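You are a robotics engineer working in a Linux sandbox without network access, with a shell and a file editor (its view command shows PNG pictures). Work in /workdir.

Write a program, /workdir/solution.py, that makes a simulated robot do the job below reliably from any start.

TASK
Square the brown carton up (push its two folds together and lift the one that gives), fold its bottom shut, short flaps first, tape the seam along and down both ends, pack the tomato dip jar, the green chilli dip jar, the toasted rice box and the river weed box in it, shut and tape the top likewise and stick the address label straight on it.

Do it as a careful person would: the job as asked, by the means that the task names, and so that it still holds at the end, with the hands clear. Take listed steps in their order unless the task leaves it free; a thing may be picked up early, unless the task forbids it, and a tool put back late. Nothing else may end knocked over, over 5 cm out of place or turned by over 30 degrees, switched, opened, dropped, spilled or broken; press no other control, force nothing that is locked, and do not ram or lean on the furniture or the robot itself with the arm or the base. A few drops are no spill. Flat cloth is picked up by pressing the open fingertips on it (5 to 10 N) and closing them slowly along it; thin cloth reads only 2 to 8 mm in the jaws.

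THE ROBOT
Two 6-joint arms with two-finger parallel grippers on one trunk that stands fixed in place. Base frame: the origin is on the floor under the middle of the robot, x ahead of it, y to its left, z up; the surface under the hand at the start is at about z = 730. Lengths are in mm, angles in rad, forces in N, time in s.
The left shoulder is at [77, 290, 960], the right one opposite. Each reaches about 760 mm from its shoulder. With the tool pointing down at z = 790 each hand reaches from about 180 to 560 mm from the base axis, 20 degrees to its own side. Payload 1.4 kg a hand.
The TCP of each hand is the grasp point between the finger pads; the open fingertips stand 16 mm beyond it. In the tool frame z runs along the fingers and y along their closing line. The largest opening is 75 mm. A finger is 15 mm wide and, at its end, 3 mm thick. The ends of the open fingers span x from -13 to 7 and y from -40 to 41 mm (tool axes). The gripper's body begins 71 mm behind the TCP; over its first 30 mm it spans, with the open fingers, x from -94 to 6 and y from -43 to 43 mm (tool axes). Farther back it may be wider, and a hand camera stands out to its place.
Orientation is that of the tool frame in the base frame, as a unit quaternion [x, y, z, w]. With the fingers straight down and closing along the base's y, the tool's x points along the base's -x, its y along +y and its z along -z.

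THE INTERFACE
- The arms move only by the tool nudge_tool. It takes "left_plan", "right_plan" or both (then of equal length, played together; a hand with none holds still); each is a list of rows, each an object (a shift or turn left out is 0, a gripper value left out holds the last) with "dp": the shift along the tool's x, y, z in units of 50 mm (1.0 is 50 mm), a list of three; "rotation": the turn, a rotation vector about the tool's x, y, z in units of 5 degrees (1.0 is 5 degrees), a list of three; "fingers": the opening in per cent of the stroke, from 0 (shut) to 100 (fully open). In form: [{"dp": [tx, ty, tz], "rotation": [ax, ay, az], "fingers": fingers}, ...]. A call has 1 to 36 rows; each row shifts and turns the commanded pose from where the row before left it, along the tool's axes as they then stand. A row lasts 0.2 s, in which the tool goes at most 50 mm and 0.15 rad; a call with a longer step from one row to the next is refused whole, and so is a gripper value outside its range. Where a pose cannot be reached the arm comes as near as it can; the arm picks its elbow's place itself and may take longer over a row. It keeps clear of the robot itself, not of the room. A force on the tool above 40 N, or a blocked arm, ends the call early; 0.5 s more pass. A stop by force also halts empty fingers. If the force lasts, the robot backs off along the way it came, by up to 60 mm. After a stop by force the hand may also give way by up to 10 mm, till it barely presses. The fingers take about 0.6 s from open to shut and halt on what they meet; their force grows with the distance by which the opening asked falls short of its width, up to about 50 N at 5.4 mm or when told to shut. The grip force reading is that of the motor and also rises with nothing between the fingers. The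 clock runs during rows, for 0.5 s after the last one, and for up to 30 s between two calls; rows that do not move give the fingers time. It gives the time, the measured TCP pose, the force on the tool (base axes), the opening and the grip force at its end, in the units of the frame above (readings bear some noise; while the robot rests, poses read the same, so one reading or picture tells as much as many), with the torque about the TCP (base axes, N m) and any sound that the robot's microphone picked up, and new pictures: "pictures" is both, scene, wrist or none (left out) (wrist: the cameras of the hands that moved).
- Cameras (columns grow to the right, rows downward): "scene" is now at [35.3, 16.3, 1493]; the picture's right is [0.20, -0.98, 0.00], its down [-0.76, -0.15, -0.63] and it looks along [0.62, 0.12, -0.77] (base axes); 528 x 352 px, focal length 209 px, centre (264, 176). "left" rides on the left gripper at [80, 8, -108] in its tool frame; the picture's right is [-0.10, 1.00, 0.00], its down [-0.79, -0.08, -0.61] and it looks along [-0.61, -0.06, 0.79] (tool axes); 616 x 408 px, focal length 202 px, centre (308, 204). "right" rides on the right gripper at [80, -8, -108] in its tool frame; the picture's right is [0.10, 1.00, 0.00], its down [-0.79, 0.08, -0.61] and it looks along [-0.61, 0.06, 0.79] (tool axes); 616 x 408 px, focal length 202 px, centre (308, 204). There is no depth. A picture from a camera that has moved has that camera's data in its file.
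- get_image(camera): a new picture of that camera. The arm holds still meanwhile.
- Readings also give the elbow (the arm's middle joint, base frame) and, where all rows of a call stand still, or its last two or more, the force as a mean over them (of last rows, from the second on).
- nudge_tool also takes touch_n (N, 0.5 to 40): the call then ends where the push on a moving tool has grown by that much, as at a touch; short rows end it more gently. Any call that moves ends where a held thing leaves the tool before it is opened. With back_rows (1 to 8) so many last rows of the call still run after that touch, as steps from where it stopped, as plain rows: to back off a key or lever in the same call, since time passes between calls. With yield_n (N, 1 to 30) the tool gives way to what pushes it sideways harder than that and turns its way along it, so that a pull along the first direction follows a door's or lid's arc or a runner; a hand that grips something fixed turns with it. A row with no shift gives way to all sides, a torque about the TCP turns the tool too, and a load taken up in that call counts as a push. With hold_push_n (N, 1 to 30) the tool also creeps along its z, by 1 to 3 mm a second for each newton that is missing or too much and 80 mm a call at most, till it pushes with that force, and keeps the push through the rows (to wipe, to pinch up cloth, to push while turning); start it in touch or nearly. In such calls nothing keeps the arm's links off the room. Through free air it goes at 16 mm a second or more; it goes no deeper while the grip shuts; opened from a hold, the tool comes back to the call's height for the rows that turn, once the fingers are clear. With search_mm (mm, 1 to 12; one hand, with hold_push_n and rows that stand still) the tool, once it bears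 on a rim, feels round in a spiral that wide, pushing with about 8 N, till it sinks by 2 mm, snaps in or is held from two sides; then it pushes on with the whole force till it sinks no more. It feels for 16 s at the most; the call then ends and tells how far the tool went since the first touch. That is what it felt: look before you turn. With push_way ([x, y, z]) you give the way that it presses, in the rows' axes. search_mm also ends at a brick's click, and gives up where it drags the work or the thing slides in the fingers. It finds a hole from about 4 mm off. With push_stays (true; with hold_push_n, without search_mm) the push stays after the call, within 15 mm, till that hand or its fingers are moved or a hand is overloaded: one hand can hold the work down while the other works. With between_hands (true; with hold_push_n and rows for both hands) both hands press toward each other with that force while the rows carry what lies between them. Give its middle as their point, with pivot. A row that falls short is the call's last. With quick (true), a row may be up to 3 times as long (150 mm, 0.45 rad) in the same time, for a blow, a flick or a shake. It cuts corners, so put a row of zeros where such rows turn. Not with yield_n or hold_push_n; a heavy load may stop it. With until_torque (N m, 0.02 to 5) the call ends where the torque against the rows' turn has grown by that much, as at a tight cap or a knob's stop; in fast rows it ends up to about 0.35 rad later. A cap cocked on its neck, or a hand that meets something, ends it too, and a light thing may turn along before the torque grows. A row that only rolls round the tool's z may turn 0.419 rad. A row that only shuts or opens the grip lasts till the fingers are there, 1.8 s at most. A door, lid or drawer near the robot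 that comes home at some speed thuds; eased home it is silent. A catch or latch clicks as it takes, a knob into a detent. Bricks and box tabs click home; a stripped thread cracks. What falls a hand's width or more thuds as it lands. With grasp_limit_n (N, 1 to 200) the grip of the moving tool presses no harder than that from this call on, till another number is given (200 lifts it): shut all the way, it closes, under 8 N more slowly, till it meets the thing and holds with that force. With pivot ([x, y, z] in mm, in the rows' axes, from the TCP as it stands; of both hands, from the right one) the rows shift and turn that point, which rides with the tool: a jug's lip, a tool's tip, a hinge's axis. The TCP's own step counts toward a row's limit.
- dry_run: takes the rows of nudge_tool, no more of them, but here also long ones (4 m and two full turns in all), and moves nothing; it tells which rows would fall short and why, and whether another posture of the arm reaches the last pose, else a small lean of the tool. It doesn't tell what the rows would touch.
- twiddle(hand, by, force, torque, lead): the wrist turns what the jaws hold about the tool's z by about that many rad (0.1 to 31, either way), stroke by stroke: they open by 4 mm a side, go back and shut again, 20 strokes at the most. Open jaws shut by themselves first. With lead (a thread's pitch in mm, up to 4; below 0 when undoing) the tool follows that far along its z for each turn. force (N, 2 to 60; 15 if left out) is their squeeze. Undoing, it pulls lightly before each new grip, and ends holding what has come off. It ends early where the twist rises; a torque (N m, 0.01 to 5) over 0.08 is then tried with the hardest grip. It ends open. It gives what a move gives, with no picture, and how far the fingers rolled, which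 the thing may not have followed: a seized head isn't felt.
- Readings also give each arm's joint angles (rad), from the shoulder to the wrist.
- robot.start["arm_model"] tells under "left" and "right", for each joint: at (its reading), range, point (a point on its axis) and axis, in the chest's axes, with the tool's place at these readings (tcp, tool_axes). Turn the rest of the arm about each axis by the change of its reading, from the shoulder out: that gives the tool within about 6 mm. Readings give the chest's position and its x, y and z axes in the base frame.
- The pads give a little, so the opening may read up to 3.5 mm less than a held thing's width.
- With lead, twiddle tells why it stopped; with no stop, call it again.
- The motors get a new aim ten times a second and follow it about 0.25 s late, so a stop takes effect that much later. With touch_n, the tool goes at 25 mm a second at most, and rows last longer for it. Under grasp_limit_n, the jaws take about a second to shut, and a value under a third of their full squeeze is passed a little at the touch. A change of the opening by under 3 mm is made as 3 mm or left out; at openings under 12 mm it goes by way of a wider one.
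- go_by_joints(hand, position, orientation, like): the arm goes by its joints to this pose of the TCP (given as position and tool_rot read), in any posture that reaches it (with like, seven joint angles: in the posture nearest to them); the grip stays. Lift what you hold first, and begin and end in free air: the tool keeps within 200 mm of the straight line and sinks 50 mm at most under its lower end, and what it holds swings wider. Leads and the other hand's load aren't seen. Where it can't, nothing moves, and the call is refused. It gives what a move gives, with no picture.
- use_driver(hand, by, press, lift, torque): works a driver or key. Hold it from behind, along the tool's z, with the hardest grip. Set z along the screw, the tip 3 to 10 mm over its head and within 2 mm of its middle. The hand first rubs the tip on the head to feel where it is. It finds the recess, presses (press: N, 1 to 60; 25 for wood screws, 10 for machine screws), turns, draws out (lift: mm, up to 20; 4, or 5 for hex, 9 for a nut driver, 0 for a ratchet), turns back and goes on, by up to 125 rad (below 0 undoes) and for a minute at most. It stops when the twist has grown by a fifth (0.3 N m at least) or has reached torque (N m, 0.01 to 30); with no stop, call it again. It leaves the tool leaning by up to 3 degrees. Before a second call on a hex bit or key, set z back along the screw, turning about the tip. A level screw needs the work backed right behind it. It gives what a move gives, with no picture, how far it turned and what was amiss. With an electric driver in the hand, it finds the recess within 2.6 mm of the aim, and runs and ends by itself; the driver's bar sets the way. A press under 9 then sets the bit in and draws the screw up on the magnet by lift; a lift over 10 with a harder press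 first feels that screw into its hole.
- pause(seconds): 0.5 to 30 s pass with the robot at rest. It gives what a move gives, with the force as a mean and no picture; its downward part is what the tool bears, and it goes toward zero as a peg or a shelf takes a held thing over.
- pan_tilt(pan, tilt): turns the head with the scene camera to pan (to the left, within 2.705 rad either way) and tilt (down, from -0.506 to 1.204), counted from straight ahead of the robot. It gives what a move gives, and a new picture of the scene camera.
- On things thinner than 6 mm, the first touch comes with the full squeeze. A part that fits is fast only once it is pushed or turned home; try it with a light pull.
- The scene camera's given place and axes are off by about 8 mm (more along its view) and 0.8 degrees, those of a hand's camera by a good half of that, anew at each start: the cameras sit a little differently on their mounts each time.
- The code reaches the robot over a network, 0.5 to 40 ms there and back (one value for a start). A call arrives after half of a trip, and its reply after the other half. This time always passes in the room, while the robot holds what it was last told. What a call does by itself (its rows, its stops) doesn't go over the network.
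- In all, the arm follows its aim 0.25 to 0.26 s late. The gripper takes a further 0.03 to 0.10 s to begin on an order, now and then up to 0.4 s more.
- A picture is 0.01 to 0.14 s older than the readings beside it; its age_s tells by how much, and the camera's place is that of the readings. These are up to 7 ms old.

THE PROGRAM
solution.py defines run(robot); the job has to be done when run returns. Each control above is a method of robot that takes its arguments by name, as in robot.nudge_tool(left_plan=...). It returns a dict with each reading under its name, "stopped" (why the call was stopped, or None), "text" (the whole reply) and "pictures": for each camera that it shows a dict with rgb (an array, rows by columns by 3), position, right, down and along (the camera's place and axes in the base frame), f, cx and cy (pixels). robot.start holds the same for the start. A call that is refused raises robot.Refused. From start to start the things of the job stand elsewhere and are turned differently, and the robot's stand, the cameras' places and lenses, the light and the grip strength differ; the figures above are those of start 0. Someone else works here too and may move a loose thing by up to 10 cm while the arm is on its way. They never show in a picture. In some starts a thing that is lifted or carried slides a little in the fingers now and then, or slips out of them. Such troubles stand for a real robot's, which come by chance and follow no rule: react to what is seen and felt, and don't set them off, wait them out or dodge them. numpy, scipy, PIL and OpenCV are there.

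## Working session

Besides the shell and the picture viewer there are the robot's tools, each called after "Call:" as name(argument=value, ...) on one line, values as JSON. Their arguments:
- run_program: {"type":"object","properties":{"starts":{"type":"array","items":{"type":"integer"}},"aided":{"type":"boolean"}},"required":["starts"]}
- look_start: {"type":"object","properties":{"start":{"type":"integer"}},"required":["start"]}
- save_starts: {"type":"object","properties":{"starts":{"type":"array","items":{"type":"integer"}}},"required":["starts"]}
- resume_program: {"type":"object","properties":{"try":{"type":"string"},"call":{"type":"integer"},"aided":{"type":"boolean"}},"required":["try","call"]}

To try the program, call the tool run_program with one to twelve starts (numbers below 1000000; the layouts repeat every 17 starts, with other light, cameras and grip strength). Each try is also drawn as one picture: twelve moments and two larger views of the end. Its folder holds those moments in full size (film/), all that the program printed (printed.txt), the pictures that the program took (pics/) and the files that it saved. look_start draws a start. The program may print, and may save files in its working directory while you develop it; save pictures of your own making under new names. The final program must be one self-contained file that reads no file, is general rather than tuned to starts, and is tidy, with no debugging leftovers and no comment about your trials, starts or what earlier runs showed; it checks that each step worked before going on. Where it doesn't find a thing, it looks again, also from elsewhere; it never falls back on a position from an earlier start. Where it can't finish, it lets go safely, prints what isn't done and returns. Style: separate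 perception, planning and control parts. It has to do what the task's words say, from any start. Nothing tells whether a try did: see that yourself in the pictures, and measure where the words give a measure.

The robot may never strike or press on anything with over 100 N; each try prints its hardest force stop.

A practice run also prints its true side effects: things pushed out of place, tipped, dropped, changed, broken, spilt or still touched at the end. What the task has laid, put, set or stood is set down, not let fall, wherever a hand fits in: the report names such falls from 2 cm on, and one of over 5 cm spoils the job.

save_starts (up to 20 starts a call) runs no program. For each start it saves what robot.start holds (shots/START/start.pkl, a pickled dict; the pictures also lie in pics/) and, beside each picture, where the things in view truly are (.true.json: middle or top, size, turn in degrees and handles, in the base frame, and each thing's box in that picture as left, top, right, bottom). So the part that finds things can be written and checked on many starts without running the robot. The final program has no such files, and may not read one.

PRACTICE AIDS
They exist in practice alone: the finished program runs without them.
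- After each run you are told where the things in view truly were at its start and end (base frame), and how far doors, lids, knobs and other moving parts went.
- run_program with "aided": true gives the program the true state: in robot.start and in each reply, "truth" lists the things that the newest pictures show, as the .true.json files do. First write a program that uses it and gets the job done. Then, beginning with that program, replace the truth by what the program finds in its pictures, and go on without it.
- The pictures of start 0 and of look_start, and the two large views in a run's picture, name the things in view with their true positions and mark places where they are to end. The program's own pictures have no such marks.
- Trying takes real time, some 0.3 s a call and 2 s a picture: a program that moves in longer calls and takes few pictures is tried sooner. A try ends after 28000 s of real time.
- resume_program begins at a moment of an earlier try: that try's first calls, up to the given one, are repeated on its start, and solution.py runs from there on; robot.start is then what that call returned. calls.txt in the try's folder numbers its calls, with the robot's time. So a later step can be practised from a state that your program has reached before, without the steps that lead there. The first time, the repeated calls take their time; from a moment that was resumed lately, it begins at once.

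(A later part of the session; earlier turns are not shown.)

```bash
cd /workdir && cat src/40_control.py devh.py mk.sh fake.py lib.py last.sh
```

```text
# ======================================================================
# Control
# ======================================================================

class Arm:
    """One arm's state: what it was told, and where it truly is."""

    def __init__(self, name, start):
        self.name = name
        chain = Chain(name, start["arm_model"][name])
        reading = self.reading(start)
        self.model = ArmModel(chain, reading.inverse() * View(name, start["pictures"][name]).given)
        self.read(start)
        self.fingers = 100 * min(1, self.width / 75)
        self.load, self.held = (0.0, np.zeros(3)), None
        self.forget_command()

    def reading(self, reply):
        rotation = Rotation.from_quat(reply[self.name + "_tool_rot"]).as_matrix()
        return Pose(reply[self.name + "_position"], rotation)

    def read(self, reply):
        chain = self.model.chain
        q = np.array(reply[self.name + "_joint angles"])[chain.JOINTS]
        self.read_pose = self.reading(reply)
        self.q_read = q + np.clip(chain.inverse(self.read_pose)[0] - q, -0.001, 0.001)
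        self.force = np.array(reply[self.name + "_ft_force"], float)
        self.width = reply[self.name + "_grip_width"]

    def forget_command(self):
        """Take the arm's present place for its command."""
        self.command, self.q_command = self.read_pose, self.q_read
        self.q_goal = self.model.true_joints(self.q_read)
        self.lead, self.push = np.zeros(6), np.zeros(3)
        self.trim = np.zeros(6)

    def carrying(self, q):
        """How far the joints must lead to bear what the hand holds."""
        weight, at = self.load
        return self.model.torques(q, weight * Z, at) * self.model.GIVE if weight else 0

    @property
    def q_flexed(self):
        """The read joints, with the links' flex under the present load."""
        model = self.model
        load = (self.q_command - self.q_read) * model.STIFFNESS
        load -= np.clip(load, -0.04 * model.STIFFNESS ** 0.6, 0.04 * model.STIFFNESS ** 0.6)
        return self.q_read + model.sag(self.q_read) - load * model.FLEX

    @property
    def q(self):
        return self.q_flexed + self.model.calibration[:6]

    @property
    def pose(self):
        return self.model.forward(self.q)

    @property
    def goal(self):
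        return self.model.forward(self.q_goal)

    @property
    def lag(self):
        """From where the tool is to where it should be."""
        return self.goal.p - self.pose.p


class Go:
    """A waypoint: a pose or joint angles, the opening in mm, and a force to exert."""

    def __init__(self, to=None, opening=None, push=None, at=FINGERTIP):
        self.to, self.opening, self.push, self.at = to, opening, push, at


class Rig:
    """Moves the arms in true coordinates and takes calibrated pictures."""

    def __init__(self, robot):
        self.robot = robot
        self.left, self.right = Arm("left", robot.start), Arm("right", robot.start)
        self.arms = {"left": self.left, "right": self.right}
        self.calibration = Calibration({name: arm.model for name, arm in self.arms.items()})

    def call(self, control, **arguments):
        try:
            reply = getattr(self.robot, control)(**arguments)
        except self.robot.Refused as refusal:
            raise Trouble(f"the robot refused a call: {refusal}") from None
        if "left_position" in reply:
            for arm in self.arms.values():
                arm.read(reply)
        return reply

    def look(self, camera):
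        view = View(camera, self.call("get_image", camera=camera)["pictures"][camera])
        if camera in self.arms:
            arm = self.arms[camera]
            view.q, view.tool, view.opening = arm.q_flexed, arm.pose, arm.width
        view.pose = self.calibration.camera(view)
        return view

    def move(self, left=None, right=None, speed=150, spin=0.6, rest=0, **options):
        """Lead one or both arms through waypoints together. Returns why it stopped, if it did."""
        ways = {arm: way if isinstance(way, list) else [way]
                for arm, way in ((self.left, left), (self.right, right)) if way is not None}
        steps = {arm: [(arm.q_goal, arm.lead, arm.fingers)] for arm in ways}
        for i in range(max(map(len, ways.values()))):
            legs = {arm: way[i] if i < len(way) else Go() for arm, way in ways.items()}
            legs = {arm: leg if isinstance(leg, Go) else Go(leg) for arm, leg in legs.items()}
            count = max(self.rows_needed(arm, steps[arm][-1], leg, speed / 5, spin / 5)
                        for arm, leg in legs.items())
            for arm, leg in legs.items():
                steps[arm] += self.interpolate(arm, steps[arm][-1], leg, count)
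                arm.push = arm.push if leg.push is None else leg.push
        steps = {arm: rows[1:] + rows[-1:] * rest for arm, rows in steps.items()}
        for first in range(0, len(next(iter(steps.values()))), 36):
            stopped = self.play({arm: rows[first:first + 36] for arm, rows in steps.items()}, options)
            if stopped:
                return stopped
        return None

    @staticmethod
    def lead_for(arm, q, leg, lead):
        if leg.push is None:
            return lead
        return arm.model.torques(q, leg.push, leg.at) * arm.model.GIVE

    @staticmethod
    def joints_along(arm, q, leg, parts):
        if leg.to is None:
            return np.tile(q, (len(parts), 1))
        if isinstance(leg.to, np.ndarray):
            return q + (leg.to - q) * parts[:, None]
        joints, margin = arm.model.inverse(arm.model.forward(q).towards(leg.to, parts))
        if margin[parts > 0].min() < -0.08:
            raise Trouble(f"the {arm.name} hand cannot reach a place")
        return joints

    def rows_needed(self, arm, before, leg, shift, angle):
        q, lead, _ = before
        parts = np.linspace(0, 1, 9)
        joints = self.joints_along(arm, q, leg, parts)
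        joints = joints + lead + (self.lead_for(arm, joints, leg, lead) - lead) * parts[:, None]
        poses = arm.model.forward(joints)
        length, turned = 8 * np.max(poses[:-1].gap(poses[1:]), 1)
        swing = 8 * np.abs(np.diff(joints, axis=0)).max()
        return max(1, int(np.ceil(max(length / shift, turned / angle, swing / 0.25) - 1e-6)))

    def interpolate(self, arm, before, leg, count):
        q, lead, fingers = before
        if leg.opening is not None:
            fingers = float(np.clip(leg.opening / 0.75, 0, 100))
        parts = np.arange(1, count + 1) / count
        joints = self.joints_along(arm, q, leg, parts)
        leads = lead + (self.lead_for(arm, joints, leg, lead) - lead) * parts[:, None]
        return [(q, lead, fingers) for q, lead in zip(joints, leads)]

    def play(self, steps, options):
        plans, ends = {}, {}
        for arm, rows in steps.items():
            plan, command, fingers, chain = [], arm.command, arm.fingers, arm.model.chain
            for q, lead, opening in rows:
                q_command = np.clip(arm.model.read_joints(q) + lead + arm.carrying(q) + arm.trim,
                                    chain.low + 0.003, chain.high - 0.003)
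                pose = chain.forward(q_command)
                length, angle = command.gap(pose)
                pose = command.towards(pose, min(1, 49 / (length + 1e-6), 0.148 / (angle + 1e-6)))
                step = command.inverse() * pose
                plan.append({"dp": (step.p / 50).tolist(),
                             "rotation": (np.degrees(log_rot(step.R)) / 5).tolist()})
                if opening != fingers:
                    plan[-1]["fingers"] = fingers = opening
                command = pose
            plans[arm.name + "_plan"], ends[arm] = plan, (command, q_command, *rows[-1])
        reply = self.call("nudge_tool", **plans, **options)
        stopped = reply["stopped"] or ("out of reach" if "out of reach" in reply["text"] else None)
        for arm, end in ends.items():
            arm.command, arm.q_command, arm.q_goal, arm.lead, arm.fingers = end
            if stopped:
                arm.forget_command()
        return stopped

    def anchor(self, arm):
        """In free air, give the command as an absolute pose: stops and limits make it drift."""
        arm.trim = np.zeros(6)
        arm.q_command = arm.model.read_joints(arm.q_goal) + arm.carrying(arm.q_goal)
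        arm.command = arm.model.chain.forward(arm.q_command)
        self.call("go_by_joints", hand=arm.name, position=arm.command.p.tolist(),
                  orientation=Rotation.from_matrix(arm.command.R).as_quat().tolist(),
                  like=np.insert(arm.q_command, 2, 0).tolist())

    def settle(self, *arms, within=1.0, tries=3):
        """In free air, make up for friction and load till the tools are at their goals."""
        for _ in range(tries):
            late = [arm for arm in arms if np.linalg.norm(arm.lag) > within]
            if not late:
                return
            for arm in late:
                arm.trim = np.clip(arm.trim + 0.9 * (arm.q_goal - arm.q), -0.2, 0.2)
            self.move(**{arm.name: Go() for arm in late})

    def bear(self, arm, push, at=FINGERTIP):
        """Change the force of a tool that rests on something, in steps that the robot allows."""
        before = arm.push
        lead = np.linalg.solve(arm.model.stiffness(arm.q, at), push - before)
        for part in np.linspace(0, 1, 2 + int(norm(lead) / 26))[1:]:
            self.move(speed=240, spin=0.73, **{arm.name: Go(push=before + (push - before) * part, at=at)})

    def grip(self, arm, opening, **options):
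        return self.move(**{arm.name: Go(opening=opening)}, rest=1, **options)


# ---------------------------------------------------------------- dev only
import pickle, copy, os, time, traceback
np.set_printoptions(precision=1, suppress=True, linewidth=200)
KEEP = ("command", "q_command", "q_goal", "lead", "push", "trim", "fingers", "load", "held")


def plain(o):
    if isinstance(o, Pose): return ("Pose", o.p, o.R)
    if isinstance(o, dict): return {k: plain(v) for k, v in o.items()}
    if isinstance(o, (list, tuple)): return type(o)(plain(v) for v in o)
    if hasattr(o, "__dict__") and type(o).__name__ in globals(): return ("Obj", type(o).__name__, plain(vars(o)))
    return copy.deepcopy(o)


def unplain(o):
    if isinstance(o, tuple) and len(o) == 3 and isinstance(o[0], str) and o[0] == "Pose": return Pose(o[1], o[2])
    if isinstance(o, tuple) and len(o) == 3 and isinstance(o[0], str) and o[0] == "Obj":
        x = object.__new__(globals()[o[1]]); vars(x).update(unplain(o[2])); return x
    if isinstance(o, dict): return {k: unplain(v) for k, v in o.items()}
    if isinstance(o, (list, tuple)): return type(o)(unplain(v) for v in o)
    return o


class DevRig(Rig):
    """resume = (try, call) or None"""
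    def __init__(self, robot, resume=None):
        self.S = int(os.getcwd().split("start")[-1].split("/")[0]) if "start" in os.getcwd() else START
        self.T, self.n, self.snaps, self.views, self.mem, self.truths = {}, 0, {}, [], {}, []
        real = robot.start
        if resume:
            old = pickle.load(open(f"/workdir/runs/{resume[0]}/snaps.pkl", "rb"))
            robot.start = old["start"]
        self.start0 = robot.start
        super().__init__(robot)
        robot.start = real
        self.gauge = Pose()
        if resume:
            self.n = resume[1] if resume[1] is not None else max(k for k in old if k != "start")
            self.snaps = {k: v for k, v in old.items() if k != "start" and k <= self.n}
            s = unplain(old[self.n])
            for h, a in self.arms.items():
                vars(a).update(s[h]); a.model.calibration = s["cal"][h]
                if "left_position" in real: a.read(real)
                else: vars(a).update(s["read" + h])
            self.calibration.scene, self.gauge, self.mem, self.T = s["cal"]["scene"], s["gauge"], s["mem"], s["T"]
        self.took(real)

    def load_calibration(self):
        c = pickle.load(open(f"/workdir/calib{self.S}.pkl", "rb"))
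        for h, a in self.arms.items():
            a.model.calibration = c[h]; a.forget_command()
        self.calibration.scene = c["scene"]
        self.gauge = on_table(*c["place"]) * on_table(*c["true"]).inverse()
        return on_table(*c["place"])

    def snap(self):
        s = {h: {k: getattr(a, k) for k in KEEP} for h, a in self.arms.items()}
        s.update({"read" + h: {k: getattr(a, k) for k in ("read_pose", "q_read", "force", "width")} for h, a in self.arms.items()})
        s.update(cal={"scene": self.calibration.scene, **{h: a.model.calibration for h, a in self.arms.items()}}, gauge=self.gauge, mem=self.mem, T=self.T)
        self.snaps[self.n] = plain(s)

    def took(self, r):
        self.last = r
        if r.get("truth"):
            self.T = dict(self.T, **{t["name"]: t for t in r["truth"]}); self.seen = {t["name"]: t for t in r["truth"]}
        for l in r["text"].split("\n"):
            if l and not l.startswith(("stopped", "taken", "time", "left_", "right_", "chest", "head", "pictures", "left joints", "right joints", "truth")) and "so far" not in l: print("   >>", l[:200])
        if r.get("stopped"): print("   STOP", r["stopped"][:160])

    def call(self, control, **k):
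        if self.n not in self.snaps: self.snap()
        r = super().call(control, **k); self.n += 1; self.took(r)
        return r

    def move(self, *a, soft=False, **k):
        stopped = super().move(*a, **k)
        if getattr(self, "watch", None): self.watch()
        if stopped and not soft: raise Trouble("stopped: " + stopped[:80])
        return stopped

    def park(self, arm, **k):
        self.go(arm, Pose((250, 420, 1000), down(0, 20)) if arm is self.left else Pose((250, -480, 980), down(0, 20)), **k)

    def look(self, camera):
        v = super().look(camera)
        d = {k: x for k, x in vars(v).items() if k != "cache"}
        self.views.append(plain(dict(d, n=self.n, truth=self.last.get("truth"), gauge=self.gauge)))
        return v

    def state(self, tag="", frame=None, arms=None):
        o = f"[{self.n}] {tag}"
        for a in arms or self.arms.values():
            p = a.pose(FINGERTIP); lag = a.goal(FINGERTIP) - p; F = a.force
            if frame: p, lag, F = frame.local(p), lag @ frame.R, F @ frame.R
            o += f" | {a.name[0].upper()} tip{p} lag{lag} F{F.round(0)} w{a.width:.1f}"
        print(o)

    def carton(self, *more):
        o, e = "   ", ""
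        for k, t in sorted(self.seen.items()):
            if k == "brown carton": o += f"C{self.gauge(t['centre']).round(0)} yaw{t['yaw']} tilt{t['tilt']} "
            elif k == "brown carton inside": continue
            elif k.startswith("brown carton"):
                w = k.split(); o += w[2][0].upper() + w[3][0] + f"={t['now']:.0f} "
            elif any(m in k for m in more): e += f"\n   {k}:{ {a: b for a, b in t.items() if a not in ('name', 'box')} } "
        print(o + e)

    def peek(self, *more, cam="scene"):
        self.look(cam); self.carton(*more)

    def save(self):
        self.snap()
        pickle.dump(dict(self.snaps, start=self.start0), open("snaps.pkl", "wb"))
        pickle.dump(self.views, open("views.pkl", "wb"))
        print("calls", self.n)

    def wrench(self, a, at=(0, 0, 0)):
        tool, points, directions = a.model.links(a.q)
        J = np.hstack([cross(directions, tool(at) - points) / 1000, directions])
        return np.linalg.solve(J, (a.q_command - a.q_read) * a.model.STIFFNESS)

    def true_carton(self):
        c = Carton(Pose()); T = {tuple(k.split()[2:4]): t for k, t in self.seen.items() if k.startswith("brown carton") and "inside" not in k}
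        old = {tuple(k.split()[2:4]): t for k, t in self.T.items() if k.startswith("brown carton") and "inside" not in k}
        for k, t in dict(old, **{}).items():
            if k in c.flaps: c.flaps[k] = t["now"]
        for src in (old, T):
            for k, t in src.items():
                if k[1:] == ("wall",): c.shear = 180 - t["now"] if k[0] == "back" else t["now"]
        P = c.panels(); A = [P[k or ("front", "wall")].pose.p for k in T]; B = [t["centre"] for t in T.values()]
        for k, t in T.items():
            if k in c.flaps: A.append(c.flap(*k).p); B.append(t["pivot"])
        A, B = np.array(A), np.array(B, float)
        R = Rotation.align_vectors(B - B.mean(0), A - A.mean(0))[0].as_matrix()
        c.pose = self.gauge * Pose(B.mean(0) - R @ A.mean(0), R)
        return c

    def box(self, tag="", cam="scene"):
        self.look(cam); c = self.true_carton(); R = c.pose.R
        print(f"[{self.n}]", tag, "box", c.pose.p.round(0), "X", (100 * R[:, 0]).round(0), "Y", (100 * R[:, 1]).round(0), f"shear {c.shear:.0f}",
              " ".join(f"{w[0].upper()}{e[0]}={a:.0f}" for (w, e), a in c.flaps.items() if abs(a) > 1.5))
        return c

    def things(self):
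        out = {}
        for k, t in pickle.load(open("/workdir/things.pkl", "rb"))[self.S % 17].items():
            t = self.T.get(k, t)
            P = self.gauge * Pose(t["centre"], rz(t["yaw"]))
            out[k] = [s.placed(P.moved(-29 * Z)) for s in Gun.SOLIDS] if "gun" in k else [Solid(P, t["size"], "jar" in k or "die" in k)]
        return out

    def space(self, arm, opening=None, carton=None, touch=False, skip=(), other=True, **k):
        solids = [s for n, ss in self.things().items() if not any(x in n for x in skip) for s in ss]
        near = [Space.FLOOR] + (carton.solids() if carton else [])
        o = self.left if arm is self.right else self.right
        return Space(arm.model, arm.fingers * .75 if opening is None else opening, solids + ([] if touch else near), near if touch else (),
                     body_balls(o.model, o.q_goal, o.fingers * .75, o.held) if other else None, arm.held, **k)

    def go(self, arm, to, opening=None, **k):
        q = to if isinstance(to, np.ndarray) else self.ik(arm, to)
        way = self.space(arm, opening, **k).route(arm.q_goal, q)
        self.move(**{arm.name: [Go(w, opening) for w in way]}, speed=230, spin=.7)
        off = np.degrees(np.abs(arm.q_goal - arm.q + arm.trim).max())
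        if off > 1.1 or arm.trim.any(): self.anchor(arm); print("   anchor", arm.name, round(off, 1))

    def spy(self, arm, target, offset, **k):
        a, t = grid(range(0, 360, 15), (10, 22, 32))
        P = Pose(target + offset, axes(-vec(*offset), vec(1, .01, .02)) @ rz(a) @ rx(-t)) * arm.model.mount().inverse()
        try: i = self.space(arm, **k).best(P[:, None], .2 * np.abs(arm.model.inverse(P)[0] - arm.q_goal).max(1) + np.abs(t - 22) / 100, enough=25)
        except Trouble: return print("!! no view", offset)
        self.go(arm, P[i], **k); return self.look(arm.name)

    def ik(self, arm, pose):
        q, margin = arm.model.inverse(pose)
        if margin < 0: print("   !! ik", arm.name, pose.p, round(margin, 2), np.round(q, 2).tolist())
        return q


def run(robot):
    b = DevRig(robot, RESUME)
    try: main(b)
    except Exception: traceback.print_exc(file=__import__("sys").stdout)
    finally: b.save()


RESUME = None
START = 5
cat src/*.py devh.py xlib.py ${1:-x.py} > solution.py && python fake.py
"""kinematic stand-in: catches errors and unreachable poses before a real run"""
import pickle,os,numpy as np,sys,io,contextlib
os.makedirs('/tmp/fk',exist_ok=True); os.chdir('/tmp/fk')
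g={}; exec(compile(open('/workdir/solution.py').read(),'solution.py','exec'),g)
Pose,Rot=g['Pose'],g['Rotation']
S=int(sys.argv[1]) if len(sys.argv)>1 else g['START']; g['START']=S
class F:
    class Refused(Exception): pass
    def __init__(s):
        s.start=pickle.load(open(f'/workdir/shots/{S%17}/start.pkl','rb')); s.r=dict(s.start,stopped=None,text='',truth=None)
        s.A={h:g['Arm'](h,s.start) for h in('left','right')}; s.t=0
        import json; j=json.load(open(f'/workdir/shots/{S%17}/pics/000_scene.true.json')); s.r['truth']=j if isinstance(j,list) else j['things']
        if g['RESUME']:
            old=pickle.load(open(f"/workdir/runs/{g['RESUME'][0]}/snaps.pkl",'rb')); n=g['RESUME'][1] or max(k for k in old if k!='start'); st=g['unplain'](old[n])
            for h,a in s.A.items(): a.command,a.q_command,a.width=st[h]['command'],st[h]['q_command'],st['read'+h]['width']
            s.r['truth']=min(pickle.load(open(f"/workdir/runs/{g['RESUME'][0]}/views.pkl",'rb')),key=lambda v:abs(v['n']-n-.4)+1000*(v['name']!='scene'))['truth']
        s.start=dict(s.rep(),arm_model=s.start['arm_model'])
    def rep(s):
        r=dict(s.r)
        for h,a in s.A.items():
            P=a.model.chain.forward(a.q_command); r[h+'_position']=P.p; r[h+'_tool_rot']=Rot.from_matrix(P.R).as_quat(); r[h+'_joint angles']=np.insert(a.q_command,2,0); r[h+'_grip_width']=a.width
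        return r
    def nudge_tool(s,**k):
        for h,a in s.A.items():
            for row in k.get(h+'_plan',[]):
                a.command=a.command*Pose(np.array(row['dp'])*50,g['exp_rot'](np.radians(np.array(row['rotation'])*5))); a.q_command=a.model.chain.inverse(a.command)[0]
                if 'fingers' in row: a.width=row['fingers']*.75
        return s.rep()
    def go_by_joints(s,hand,position,orientation,like):
        a=s.A[hand]; a.command=Pose(position,Rot.from_quat(orientation).as_matrix()); a.q_command=a.model.chain.inverse(a.command)[0]; return s.rep()
    def __getattr__(s,n): return lambda **k: s.rep()
o=io.StringIO()
with contextlib.redirect_stdout(o): g['run'](F())
t=o.getvalue()
if len(sys.argv)>2: print(t)
print(t[t.index('Traceback'):] if 'Traceback' in t else 'ok', *[l for l in t.split('\n') if '!!' in l or l.startswith('calls')],sep='\n')
import glob,pickle,sys,time
exec(''.join(open(f).read() for f in sorted(glob.glob('/workdir/src/*.py')))+open('/workdir/devh.py').read())
def arms(s=5,cal=True):
    st=pickle.load(open(f'/workdir/shots/{s}/start.pkl','rb')); A={h:Arm(h,st) for h in ('left','right')}
    if cal:
        c=pickle.load(open(f'/workdir/calib{s}.pkl','rb'))
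        for h in A: A[h].model.calibration=c[h]
    return A['left'],A['right']
def views(run):
    out=[]
    for d in pickle.load(open(f'/workdir/runs/{run}/views.pkl','rb')):
        v=object.__new__(View); vars(v).update(unplain(d)); v.cache={}; out.append(v)
    return out
def reach(a,P):
    q,m=a.model.inverse(P,vec(heading(P.p-a.model.chain.points[0])/57.3,.8,1.2,.6,1.57,0))
    return q,m,np.minimum(q-a.model.chain.low,a.model.chain.high-q).min()
def rect(v,F,xr,yr,z=0,sc=3,g=20):
    """picture of view v on plane z of frame F; x right, y up"""
    xs=np.arange(xr[0],xr[1],1/sc); ys=np.arange(yr[1],yr[0],-1/sc)
    P=np.stack([*np.meshgrid(xs,ys),np.full((len(ys),len(xs)),z)],-1)
    uv=(v.project(F(P))[0]-.5).astype(np.float32)
    im=cv2.remap(np.ascontiguousarray(v.rgb[...,::-1]),uv[...,0],uv[...,1],cv2.INTER_CUBIC)
    if not g: return im
    ov=im.copy()
    for x in range(int(np.ceil(xr[0]/g))*g,int(xr[1]),g):
        u=int((x-xr[0])*sc); cv2.line(ov,(u,0),(u,im.shape[0]),(0,255,255),1); cv2.putText(im,str(x),(u+1,10),0,.35,(255,0,0))
    for y in range(int(np.ceil(yr[0]/g))*g,int(yr[1]),g):
        u=int((yr[1]-y)*sc); cv2.line(ov,(0,u),(im.shape[1],u),(0,255,255),1); cv2.putText(im,str(y),(0,u-1),0,.35,(255,0,0))
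    return cv2.addWeighted(ov,.25,im,.75,0)
#!/bin/sh
# last.sh n cols scale [pattern]: montage of the last n pictures of the newest run
d=${D:-$(ls -d runs/*/ | tail -1)}; python mont.py pics/a.png $2 $3 $(ls $d/pics/*$4.png | grep -v /000_ | tail -$1)
```

```bash
cd /workdir && cat xlib.py; cat cal3.py; grep -n "def main" -A60 runs/012_start5/solution.py | head -90
```

```text
def plan_pinch(b,c,path,axis,lead,at=vec(0,0,0)):
    """axis: carton axis from left hand to right hand"""
    L,R=b.left,b.right; out={}
    half=abs(axis@Carton.HALF)
    F=axes(axis,Y)   # z along pinch axis
    for arm,sg in ((L,1),(R,-1)):
        n=sg*axis    # pushing direction
        if arm is lead:
            a,s=grid(range(-45,46,5),range(0,360,10))
            Rr=axes(n,Y)@rz(s)@ry(a); tip=np.stack([np.where(a>0,-13,7)*(a!=0),0*a,0*a+16],-1)
            G=tip_pose(at-n*half,Rr,tip); P=[p*G for p in path]; op=66; cost=np.abs(a)/300
        else:
            a,s,r=grid((35,50,65),range(-60,61,20),range(0,360,20))
            Rr=axes(path[0].R@n,Z)@rz(s)@ry(-a)@rz(r)
            nl=np.swapaxes(Rr,1,2)@(path[0].R@n); tip=np.stack([np.where(nl[:,0]>0,7,-13),np.sign(nl[:,1])*3,0*a+16],-1)
            P=[tip_pose(p(at-n*half),rz(heading(p.R@n)-heading(path[0].R@n))@Rr,tip) for p in path]; op=0; cost=a/300+np.abs(s)/400
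        m=np.full(len(a),1.)
        for i,(p,Pi) in enumerate(zip(path,P)):
            k=np.nonzero(m>0)[0]
            sp=b.space(arm,op,other=False); sp.near=c.copy(p).solids()
            row=[Pi[k]]+([Pi[k].moved(-30*p.R@n)] if i in (0,len(path)-1) else [])+([P[i-1][k]] if i else [])
            m[k]=np.minimum(m[k],sp.rate(Pose.stack(row[:2] if i in (0,len(path)-1) else row[:1],1),enough=12))
        i=int(np.argmax(m-cost)); print(arm.name,'a',a[i],'s',s[i],'merit',round(m[i],2))
        out[arm]=([Pi[i] for Pi in P],tip[i],op,n)
    return out

def pinch(b,c,path,axis,lead,at=vec(0,0,0),F=6,peek=()):
    L,R=b.left,b.right
    plan=plan_pinch(b,c,path,axis,lead,at)
    def step(i,gap,f,w=0):
        return {a.name:Go(P[i].moved(-gap*path[i].R@n),push=f*path[i].R@n+w*Z,at=tip) for a,(P,tip,op,n) in plan.items()}
    for a,(P,tip,op,n) in plan.items(): b.go(a,P[0].moved(-30*path[0].R@n),op,carton=c)
    b.move(**step(0,10,0)); b.settle(L,R); b.state('near')
    b.move(**step(0,0,0),speed=40); b.move(**step(0,0,F),speed=50); b.state('pinch'); b.box()
    for i in range(1,len(path)):
        b.move(**step(i,0,F,.6*(i<len(path)-1)),speed=90,spin=.5)
        if i in peek: b.state(); b.box(i); print('      want',path[i].p.round(0),(100*path[i].R[:,1]).round(0))
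    b.move(**step(-1,0,0),speed=50); b.move(**step(-1,30,0),speed=60); b.box('free')

def shift_by_flap(b,c,goal,end,walls=('front','back','left','right')):
    best=(-9,)
    for arm in (b.left,b.right):
        for wall in walls:
            if abs(c.flaps[wall,end])>15: continue
            u,a,f=grid((-30,0,30),range(-60,61,15),(0,180))
            G=c.flap(wall,end)*Pose(np.stack([u,50+0*u,0*u],-1),rz(a)@axes(-Y,X)@rz(f))
            P=c.pose*G
            m=b.space(arm,40,carton=c,other=False).rate(Pose.stack([P.backed(55),P],1),enough=8)
            m=np.minimum(m,b.space(arm,40,other=False).rate(Pose.stack([c.pose.towards(goal,t)*G for t in (0,.5,1)]+[(goal*G).backed(55)],1)))
            s=m-np.abs(u)/300-np.abs(a)/500; i=int(np.argmax(s))
            if s[i]>best[0]: best=(s[i],arm,wall,G[i],u[i],a[i])
    s,arm,wall,G,u,a=best; print(arm.name,wall,u,a,round(s,2)); h=arm.name; P=c.pose*G
    b.go(arm,P.backed(55),40,carton=c); b.settle(arm); b.move(**{h:P},speed=80); b.grip(arm,0)
    b.move(**{h:[c.pose.towards(goal,t).moved(25*Z)*G for t in (0,.33,.66,1)]+[(goal*G).moved(3*Z)]},speed=100); b.settle(arm,within=3,tries=1)
    b.grip(arm,40); b.move(**{h:(goal*G).backed(65)},speed=90)



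def hold_flap(b,c,arm,wall,end,towards,turn=0):
    u,a,f,bend=grid((40,60,75),range(-90,91,10),(0,180),(-10,0,8))
    bend=bend+c.flaps[wall,end]*(c.flaps[wall,end]>15); F=c.flap(wall,end); u=u*np.sign((c.pose.R@F.R[:,0])@towards)
    g=Pose(np.stack([u,55+0*u,0*u],-1),rz(a)@axes(-Y,X)@rz(f)); P=c.pose*c.flap(wall,end,bend)*g
    m=b.space(arm,40,carton=c).rate(Pose.stack([P.backed(55),P],1),enough=6,supple=.15)
    if turn:
        c2=c.copy(); c2.flaps.update({(w,end):90 for w in('left','right')}); c2.flaps[wall,end]=turn
        Q=c.pose*c2.flap(wall,end)*g
        m=np.minimum(m,b.space(arm,20,carton=c2,touch=True,other=False,free_balls=FINGER_BALLS).rate(Pose.stack([P,c.pose*c2.flap(wall,end,turn/2)*g,Q,Q.backed(50)],1)[:,2:],enough=4,supple=.15))
    i=int(np.argmax(m+np.abs(u)/300-np.abs(a)/900-np.abs(bend-c.flaps[wall,end])/40-.3*P.R[:,:,2]@towards)); print('hold',u[i],a[i],f[i],bend[i],round(m[i],2)); P=P[i]
    b.go(arm,P.backed(55),40,carton=c); b.settle(arm); b.move(**{arm.name:P},speed=80); b.grip(arm,0); print('   width',arm.width)
    c.flaps[wall,end]=bend[i]
    return g[i]

def flap_torque(wall,a):
    return (1.4 if wall in('front','back') else 1)*(0.08+0.55*np.radians(a-.6*max(0,a-10)))

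_z=np.arange(16,-40,-2.)
FINGER=np.array([(x,y,z) for z in _z for x in (6.5,np.interp(-z,(-16,0,20,35,45),(-13,-22,-42,-62,-94))) for y in np.array((1,-1))*np.interp(-z,(-16,20,55),(3,10,25))])
TIP=vec(-3,0,16)
def touching(F,Rm,u,rho):
    """tool poses whose shut fingers just touch the outer face of flap frame F; also the push per unit of normal force"""
    Rl=F.R.T@Rm; P=(FINGER-TIP)@np.swapaxes(Rl,-1,-2)
    def depth(rho): return np.where(P[...,1]+rho<=75,P[...,2],-99).max(-1)
    slope=np.clip((depth(rho-6)-depth(rho+2))/8,0,1.5)
    tip=F(np.stack(np.broadcast_arrays(u,rho,-1.75-depth(rho)),-1))
    return tip_pose(tip,Rm,TIP),(F.R[:,2]-slope[...,None]*F.R[:,1])

def pushed_to(c,wall,end,pose):
    P=(c.pose*c.flap(wall,end,0)).local(pose(FINGER)); rho=np.hypot(P[:,1],P[:,2])
    a=np.degrees(np.arctan2(P[:,2],P[:,1])+1.75/rho)
    return a[rho<=max(75,rho.min()+1)].max(),rho.min()

def plan_push(b,c,arm,wall,end,target,along,other=True):
    az=heading(c.pose.p-arm.model.chain.base)
    p,s,r=grid(range(-10,61,10),range(-60,61,10),range(-120,121,15))
    Rm=down(az,p)@rx(s)@rz(r)
    u=along*np.sign(c.flap(wall,end).R[:,0]@(X if wall in('front','back') else Z))
    def at(c,a,k,off=0):
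        F=c.pose*c.flap(wall,end,a)
        P,n=touching(F,Rm[k],u,np.interp(a,(0,60),(52,61))); return P.moved(-off*F.R[:,2]),n
    slope=lambda a:np.sqrt(np.maximum(norm(at(c,a,slice(None))[1])**2-1,0))
    edge=slope(70)+slope(target); m=np.where((edge<.3)&(slope(0)<1.45),1.,-1)
    for a,off in ((0,15),(45,0),(90,0),(target,0)):
        k=np.nonzero(m>0)[0]; c2=c.copy(); c2.flaps[wall,end]=a
        sp=b.space(arm,0,other=other,free_balls=FINGER_BALLS-8); P=c2.panels(); sp.near=[P.pop((wall,end)).placed(c.pose)]
        sp.solids+=[s_.placed(c.pose) for kk,s_ in P.items() if not(kk[1]==end and c.flaps[kk]>75 )]
        m[k]=np.minimum(m[k],sp.rate(at(c,a,k,off)[0][:,None],enough=12,supple=.2))
    cost=.5*(1+Rm[:,2,2])+.2*np.abs(slope(0)-.6)+edge
    i=int(np.argmax(np.where(m>0,m-cost-np.abs(r)/900,-9))); print(arm.name,wall,'p s r',p[i],s[i],r[i],'m',round(m[i],2),'d',Rm[i,:,2]*100,'x',Rm[i,:,0]*100,'slope',slope(0)[i].round(2))
    return lambda c,a,off=0: at(c,a,i,off)

def crease(b,c,arm,wall,end,target,holder,along=0,pin=6,log=True):
    at=plan_push(b,c,arm,wall,end,target,along); h=arm.name
    a=c.flaps[wall,end]
    b.go(arm,at(c,a,18)[0],0,carton=c); b.settle(arm)
    b.move(**{h:at(c,a)[0],holder.name:Go(push=-pin*Z)},speed=60)
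    held=holder.pose.p; extra=0; c0=c.pose; c=c.copy()
    for i in range(22):
        goal=min(a+16,target+4); P,n=at(c,goal)
        f=np.clip(flap_torque(wall,goal)/.065+extra,0,17)*n
        b.move(**{h:Go(P,push=f,at=TIP),holder.name:Go(push=-f*(1,1,0)-pin*Z,at=vec(0,0,0))},speed=70)
        c.pose=c0.moved((holder.pose.p-held)*(1,1,0))
        a,rho=pushed_to(c,wall,end,arm.pose)
        way=unit(n); k=1/(way@np.linalg.solve(arm.model.stiffness(arm.q,TIP),way))
        extra+=.6*k*np.radians(goal-a)*60
        if log: print(f'[{b.n}] goal {goal:.0f} at {a:.0f} rho {rho:.0f} f {norm(f):.1f} k {k:.2f} shift',c.pose.p-c0.p,'lag',arm.lag,'F',arm.force.round(0))
        if log and i%4==3: b.box()
        if a>target-3: break
    return c,at,a

def relax(b,c,arm,at,a,back,holder=None):
    w={arm.name:[Go(at(c,a)[0],push=0*Z)]+[at(c,t)[0] for t in np.linspace(a,back,4)[1:]]+[at(c,back)[0].moved(25*Z)]}
    if holder: w[holder.name]=Go(push=0*Z)
    b.move(**w,speed=70)

def turn_flap(b,c,arm,wall,end,g,angles):
    b.move(**{arm.name:[Go(c.pose*c.flap(wall,end,t)*g,push=-3*Z,at=vec(0,0,0)) for t in angles]},speed=60,spin=.5)

def let_go(b,c,arm,wall,end,g,angles):
    P=[c.pose*c.flap(wall,end,t)*g for t in angles]
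    b.move(**{arm.name:[Go(p,push=0*Z) for p in P]},speed=60,spin=.5); b.grip(arm,30); b.move(**{arm.name:P[-1].backed(55)},speed=80)

def plan_shut(b,c,end,x,arm):
    up=Carton.ENDS[end]*c.pose.R[:,1]; right=c.pose.R[:,0]*np.sign(c.pose.R[:,0]@-Y)
    lean,tip,f=grid(range(30,66,5),(0,),(1,-1))
    Rm=axes(-up*cos(lean)[:,None]+right*sin(lean)[:,None],f[:,None]*right)
    def at(a,k):
        corner=np.stack([np.where(f[k]>0,-13,7),0*f[k],16+0*f[k]],-1)
        return tip_pose(c.pose.p+right*x+up*(48+3.5+64*cos(a)),Rm[k],corner),corner
    k=np.arange(len(f)); sp=b.space(arm,60,other=False); c2=c.copy(); c2.flaps.update({(w,end):90 for w in Carton.HINGE}); sp.near=c2.solids()
    m=sp.rate(Pose.stack([at(a,k)[0] for a in (0,45,90)],1)); print('shut',np.c_[lean,f,m*100].astype(int).tolist())
    i=int(np.argmax(m-np.abs(lean-45)/100))
    return lambda a:at(a,i)

def gun_at(S,u,h,tilt):
    """S: seam frame (origin top middle, x = way of taping, z up). roller centre at (u,0,h); tilt of the handle toward +x"""
    R=ry(tilt)@np.array([[0,-1,0],[0,0,1],[-1,0,0.]])
    return S*Pose(np.stack(np.broadcast_arrays(u,0.,h),-1)-apply(R,Gun.ROLLER),R)

def standing(x,y,hd,end):
    """carton pose standing with the given end up on the open flaps"""
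    up=Carton.ENDS[end]
    return Pose((x,y,TABLE+123.5),rz(hd)@np.array([[1,0,0],[0,0,-up],[0,up,0.]]))

def gun_pose(b):
    t=b.T['red tape gun']; return b.gauge*Pose(t['centre']-29*Z,rz(t['yaw']))

def take_gun(b,G,g,c):
    R=b.right; P=G*g
    b.go(R,P.backed(70),55,carton=c); b.settle(R); b.move(right=P.backed(15),speed=80); b.settle(R,tries=1); b.move(right=P,speed=50); b.grip(R,0); b.state('gun',arms=[R])
    g=G.inverse()*R.pose; R.load=(Gun.WEIGHT,g.inverse()(Gun.BALANCE))
    return g

def lay_gun(b,G,g):
    R=b.right
    b.move(right=(G*g).moved(12*Z),speed=80); b.settle(R,tries=2); b.move(right=G*g,speed=40); R.load=(0.,np.zeros(3)); R.trim=R.trim*0
    b.move(right=G*g,speed=40); b.state('laid',arms=[R]); b.grip(R,55); b.move(right=(G*g).backed(75))

def shut_both(b,c,end,x=-55):
    L=b.left; at=plan_shut(b,c,end,x,L)
    b.go(L,at(20)[0],75,carton=c); b.settle(L)
    P0,t=at(90); top=P0(t)[2]; op=75; L.push=0*Z
    for i in range(22):
        h=L.pose(t)[2]-top
        op=min(op,np.interp(h,(4,14,24,32,38),(24,32,46,60,75)))
        goal=max(h-14,-6)
        b.move(left=Go(P0.moved(goal*Z),op,L.push,t),speed=70)
        lag=L.goal(t)-L.pose(t); push=L.push+.9*L.model.stiffness(L.q,t)@lag; L.push=push*min(1,28/norm(push))
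        if h<3: break
    b.state(f'shut {L.push}',arms=[L])

def seam(c,end):
    up=Carton.ENDS[end]*c.pose.R[:,1]; way=c.pose.R[:,0]*np.sign(c.pose.R[:,0]@Y)
    return Pose(c.pose.p+49.75*up,axes(up,way))

def gun_balls(g):
    return np.vstack([s.placed(g.inverse()).balls(24) for s in Gun.SOLIDS])

def tape_truth(b):
    for k,t in b.seen.items():
        if 'tape' in k: print('    ',k,{a:v for a,v in t.items() if a not in('name','box','size','handles','foot_top_z')})


def roll(b,S,g,path,tag='',speed=45):
    """path rows: u,h,tilt,normal angle (0 = +x, 90 = down, 180 = -x),force"""
    R=b.right; at=g.inverse()(Gun.ROLLER); drag=b.mem.get('drag',0.); way=[]
    for u,h,t,a,f in path:
        n=S.R@vec(cos(a),0,-sin(a)); d=S.R@vec(sin(a),0,cos(a))
        way.append(Go(gun_at(S,u,h,t)*g,push=f*n+drag*d,at=at))
    b.move(right=way,speed=speed,spin=.4,soft=True)
    lag=R.goal(at)-R.pose(at); b.mem['drag']=np.clip(drag+.6*(d@R.model.stiffness(R.q,at)@d)*(lag@d),0,4)
    G=(S.inverse()*R.pose*g.inverse()).R
    print(f'[{b.n}]',tag,(u,h,t),'roller',S.local(R.pose(at)),f'tilt {np.degrees(np.arctan2(-G[0,0],-G[2,0])):.0f} yaw {heading(G[:,2])-90:.0f} roll {np.degrees(G[2,2]):.0f}',f'drag {b.mem["drag"]:.1f}')

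def plan_press(b,c,S,g,gun_poses):
    L,R=b.left,b.right
    u,v,p,s,r=grid((-20,15,50),(-55,-30,0),(30,40,50,60),range(-60,61,15),range(-120,121,20))
    at=S(np.stack([u,v,0*u],-1)); Rm=down(heading(at-L.model.chain.base),p)@rx(s)@rz(r)
    low=np.argmin((Rm@FINGER[:4].T)[:,2],-1); tip=FINGER[low]; P=tip_pose(at,Rm,tip)
    balls=[body_balls(R.model,b.ik(R,G*g),22,gun_balls(g)) for G in gun_poses]
    sp=b.space(L,0,carton=c,touch=True,skip=('gun',),free_balls=14); sp.other=(np.vstack([x[0] for x in balls]),np.concatenate([x[1] for x in balls]))
    m=sp.rate(Pose.stack([P,P.moved(30*Z)],1),enough=15)
    cost=np.abs(v)/200+.6*(1+Rm[:,2,2]); i=int(np.argmax(np.where(m>0,m-cost,-9))); print('press',u[i],v[i],p[i],s[i],r[i],m[i].round(2),(m>0).sum(),Rm[i][:,2]*100)
    return P[i],tip[i]
exec(open('src/10_geometry.py').read()+open('src/20_perception.py').read()+open('src/40_control.py').read())
import pickle,time,sys
from cal1 import truepose
np.set_printoptions(precision=2,suppress=True,linewidth=200)
for s in (5,11,13):
    st=pickle.load(open(f'shots/{s}/start.pkl','rb')); log=pickle.load(open(f'runs/012_start{s}/log.pkl','rb'))
    o,R=truepose(log); place=vec(o[0],o[1],heading(R[:,0]))
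    res=[]
    for sel in (slice(None),slice(0,None,3),slice(1,None,3)):
        A={h:Arm(h,st) for h in ('left','right')}; C=Calibration({h:a.model for h,a in A.items()}); views=[]
        for r in log[1:][sel]+log[-1:]:
            for h,p in r['pictures'].items():
                v=View(h,p)
                if h!='scene':
                    m=A[h].model; q=m.chain.inverse(Pose(*r['p'+h[0]]),r['q'+h[0]])[0]; v.q=q+m.sag(q); v.opening=0; v.tool=m.forward(q)
                views.append(v)
        t=time.time(); pl,n=C.fit(views,place+(6,-6,1)); print(s,pl-place,n,round(time.time()-t,1))
        o=[]
        for h,a in A.items():
            c=a.model.calibration
            if sel==slice(None):
                tips=np.array([t for t in [shut_fingertip(v) for v in views if v.name==h] if t is not None])
                print('  ',h,np.degrees(c[:6]),c[6:12],np.degrees(c[12:]),len(tips),tips.std(0),np.median(tips,0)-views[2].project(C.SEEN_TIP,a.model.mount())[0])
            for P in (Pose((430,-60,760),down(0,20)),Pose((430,-100,900),down(0,80,90))):
                q=a.model.chain.inverse(P,a.q_read)[0]; o.append(on_table(*pl).local(a.model.forward(a.model.true_joints(q)).p))
        res.append(o)
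        if sel==slice(None): pickle.dump(dict(left=A['left'].model.calibration,right=A['right'].model.calibration,scene=C.scene,place=pl,true=place),open(f'calib{s}.pkl','wb'))
    print('   diff',np.linalg.norm(np.array(res[1:])-res[0],axis=2).ravel())
142:def main(b):
143-    rng=np.random.default_rng(1)
144-    T=b.T; c=V(*T['brown carton left wall']['centre'])*.42+.58*V(*T['brown carton back wall']['centre'])
145-    b.joints('left',V(250,420,980),down())
146-    for h in ('right','left'):
147-        a=b.A[h]; n=0; poses=[]
148-        while len(poses)<26:
149-            R=Rx(rng.uniform(-35,35))@down(rng.uniform(-80,80),rng.uniform(-10,65),rng.uniform(-40,40))
150-            p=V(rng.uniform(230,600),rng.uniform(-450,200),rng.uniform(850,1000))
151-            q,e=a.K.ik(p,R)
152-            if e>.5 or (np.minimum(q-a.K.lim[:,0],a.K.lim[:,1]-q)<.1).any() or q[2]<.4: continue
153-            cam=p+R@V(80,0,-108); d=R.T@(c-cam); z=d@V(-.61,0,.79); x=d[1]/z*202; y=d@V(-.79,0,-.61)/z*202
154-            if z<150 or z>420 or abs(x)>150 or not -130<y<-50 or cam[2]<870: continue
155-            poses.append((q,p,R))
156-        q=a.q
157-        while poses:
158-            i=int(np.argmin([np.abs(t[0]-q).max() for t in poses])); q,p,R=poses.pop(i)
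159-            try: b.joints(h,p,R)
160-            except b.r.Refused as e: print('refused'); continue
161-            b.move(**{h[0].upper():(None,None,0)},hold=1,pictures='wrist')
162-        b.joints(h,V(250,-480 if h=='right' else 420,950),down())
163-        b.pic('scene')
```

```bash
cd /workdir && grep -n "def main" -A60 runs/029_start5/solution.py | head -70; echo ------; grep -n "def main" -A50 runs/019_start5/solution.py | head -50; echo -----; grep -n "def main" -A60 runs/018_start5/solution.py | head -50
```

```text
1208:def main(b):
1209-    L,R=b.left,b.right
1210-    c=b.box()
1211-    b.go(R,Pose((250,-480,950),down()),carton=c)
1212-    u,a,f,bend=grid(np.linspace(-40,40,5),range(-70,71,10),(0,180),(-20,-28,-35))
1213-    H=Pose(np.stack([u,53+0*u,0*u],-1),rz(a)@axes(-Y,X)@rz(f))
1214-    G0=c.flap('back','bottom')*H; Gb=c.flap('back','bottom',bend)*H
1215-    goal=Pose((460,-190,TABLE+123),rz(0)@rx(-90))
1216-    Pin=c.pose*Pose(G0.p,Gb.R); Pb=c.pose*Gb
1217-    m=b.space(L,70,carton=c).rate(Pose.stack([Pin.backed(55),Pin.backed(25),Pin],1),enough=8)
1218-    m=np.minimum(m,b.space(L,26).rate(Pose.stack([Pb,Pb.moved(40*Z)]+[(goal*G0).moved(40*Z),(goal*G0).backed(60),goal*G0],1)))
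1219-    i=int(np.argmax(m+bend/100-np.abs(u)/300-np.abs(a)/500)); print(u[i],a[i],f[i],bend[i],m[i]); H=H[i]; Pin=Pin[i]; Pb=Pb[i]; bend=bend[i]
1220-    b.go(L,Pin.backed(55),70,carton=c); b.settle(L); b.state('pre')
1221-    b.move(left=Pin,speed=80); b.box('at')
1222-    b.move(left=Go(Pb.moved(8*Z),30),speed=60)
1223-    b.grip(L,0); b.state('grip'); b.box('gripped')
1224-    way=[]
1225-    for t in np.linspace(0,1,7)[1:]:
1226-        P=c.pose.towards(goal,t); low=min(P(vec(x,123,z))[2] for x in (-105,105) for z in (-78,78))
1227-        way.append(P.moved((TABLE+min(35,t*120)-low)*Z)*c.flap('back','bottom',bend*max(0,1-3*t))*H)
1228-    b.move(left=way[:2]); b.box('1/3'); b.move(left=way[2:4]); b.box('2/3'); b.move(left=way[4:]); b.box('above'); b.state()
1229-    G=c.flap('back','bottom')*H
1230-    b.move(left=goal*G,speed=50); b.settle(L); b.box('down'); b.state()
1231-    b.grip(L,30); b.box('open'); b.move(left=(goal*G).backed(70),speed=80); b.box('off')
------
791:def main(b):
792-    L,R=b.left,b.right; C,RL,RR=[b.mem[k] for k in('C','RL','RR')]
793-    tl=lambda x,z: tip_pose(C((x,0,z)),RL); tr=lambda x,z,r=RR: tip_pose(C((x,0,z)),r)
794-    ex=C.R[:,0]
795-    b.move(right=Go(tr(90,135),push=-1*ex-3*Z),speed=40); b.state('press',C); b.peek()
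796-    b.move(right=Go(tr(90,115),push=-3*Z),speed=40); b.state('press',C); b.peek()
797-    b.move(left=[Go(tl(-140,15),push=0*Z),tl(-190,100),tl(-240,220)]); b.peek()
798-    for z in (80,50,20):
799-        b.move(right=Go(tr(90,z)),speed=60); b.state(f'{z}',C); b.peek()
800-    b.move(right=Go(tr(100,190),push=0*Z),speed=30); b.peek(); b.call('pause',seconds=5); b.peek(); b.call('pause',seconds=25); b.peek()
-----
791:def main(b):
792-    L,R=b.left,b.right; C,RL,RR=[b.mem[k] for k in('C','RL','RR')]
793-    tl=lambda x,z: tip_pose(C((x,0,z)),RL); tr=lambda x,z,r=RR: tip_pose(C((x,0,z)),r)
794-    ex=C.R[:,0]
795-    arc=lambda t,d=0,h=0: tr(106+d+150*np.cos(np.radians(t)),.5+h+150*np.sin(np.radians(t)))
796-    b.move(right=Go(arc(92),push=-2*ex-5*Z)); b.state('press',C); b.peek()
797-    b.move(left=[Go(tl(-112,0),push=0*Z),tl(-170,100),tl(-220,220)]); b.peek()
798-    b.look('right')
799-    for t in (105,120,135):
800-        b.move(right=Go(arc(t),push=-1*ex-5*Z),speed=60); b.state(f'{t}',C); b.peek()
801-    b.move(right=Go(arc(135,0,90),push=0*Z),speed=40); b.peek(); b.call('pause',seconds=5); b.peek()
```

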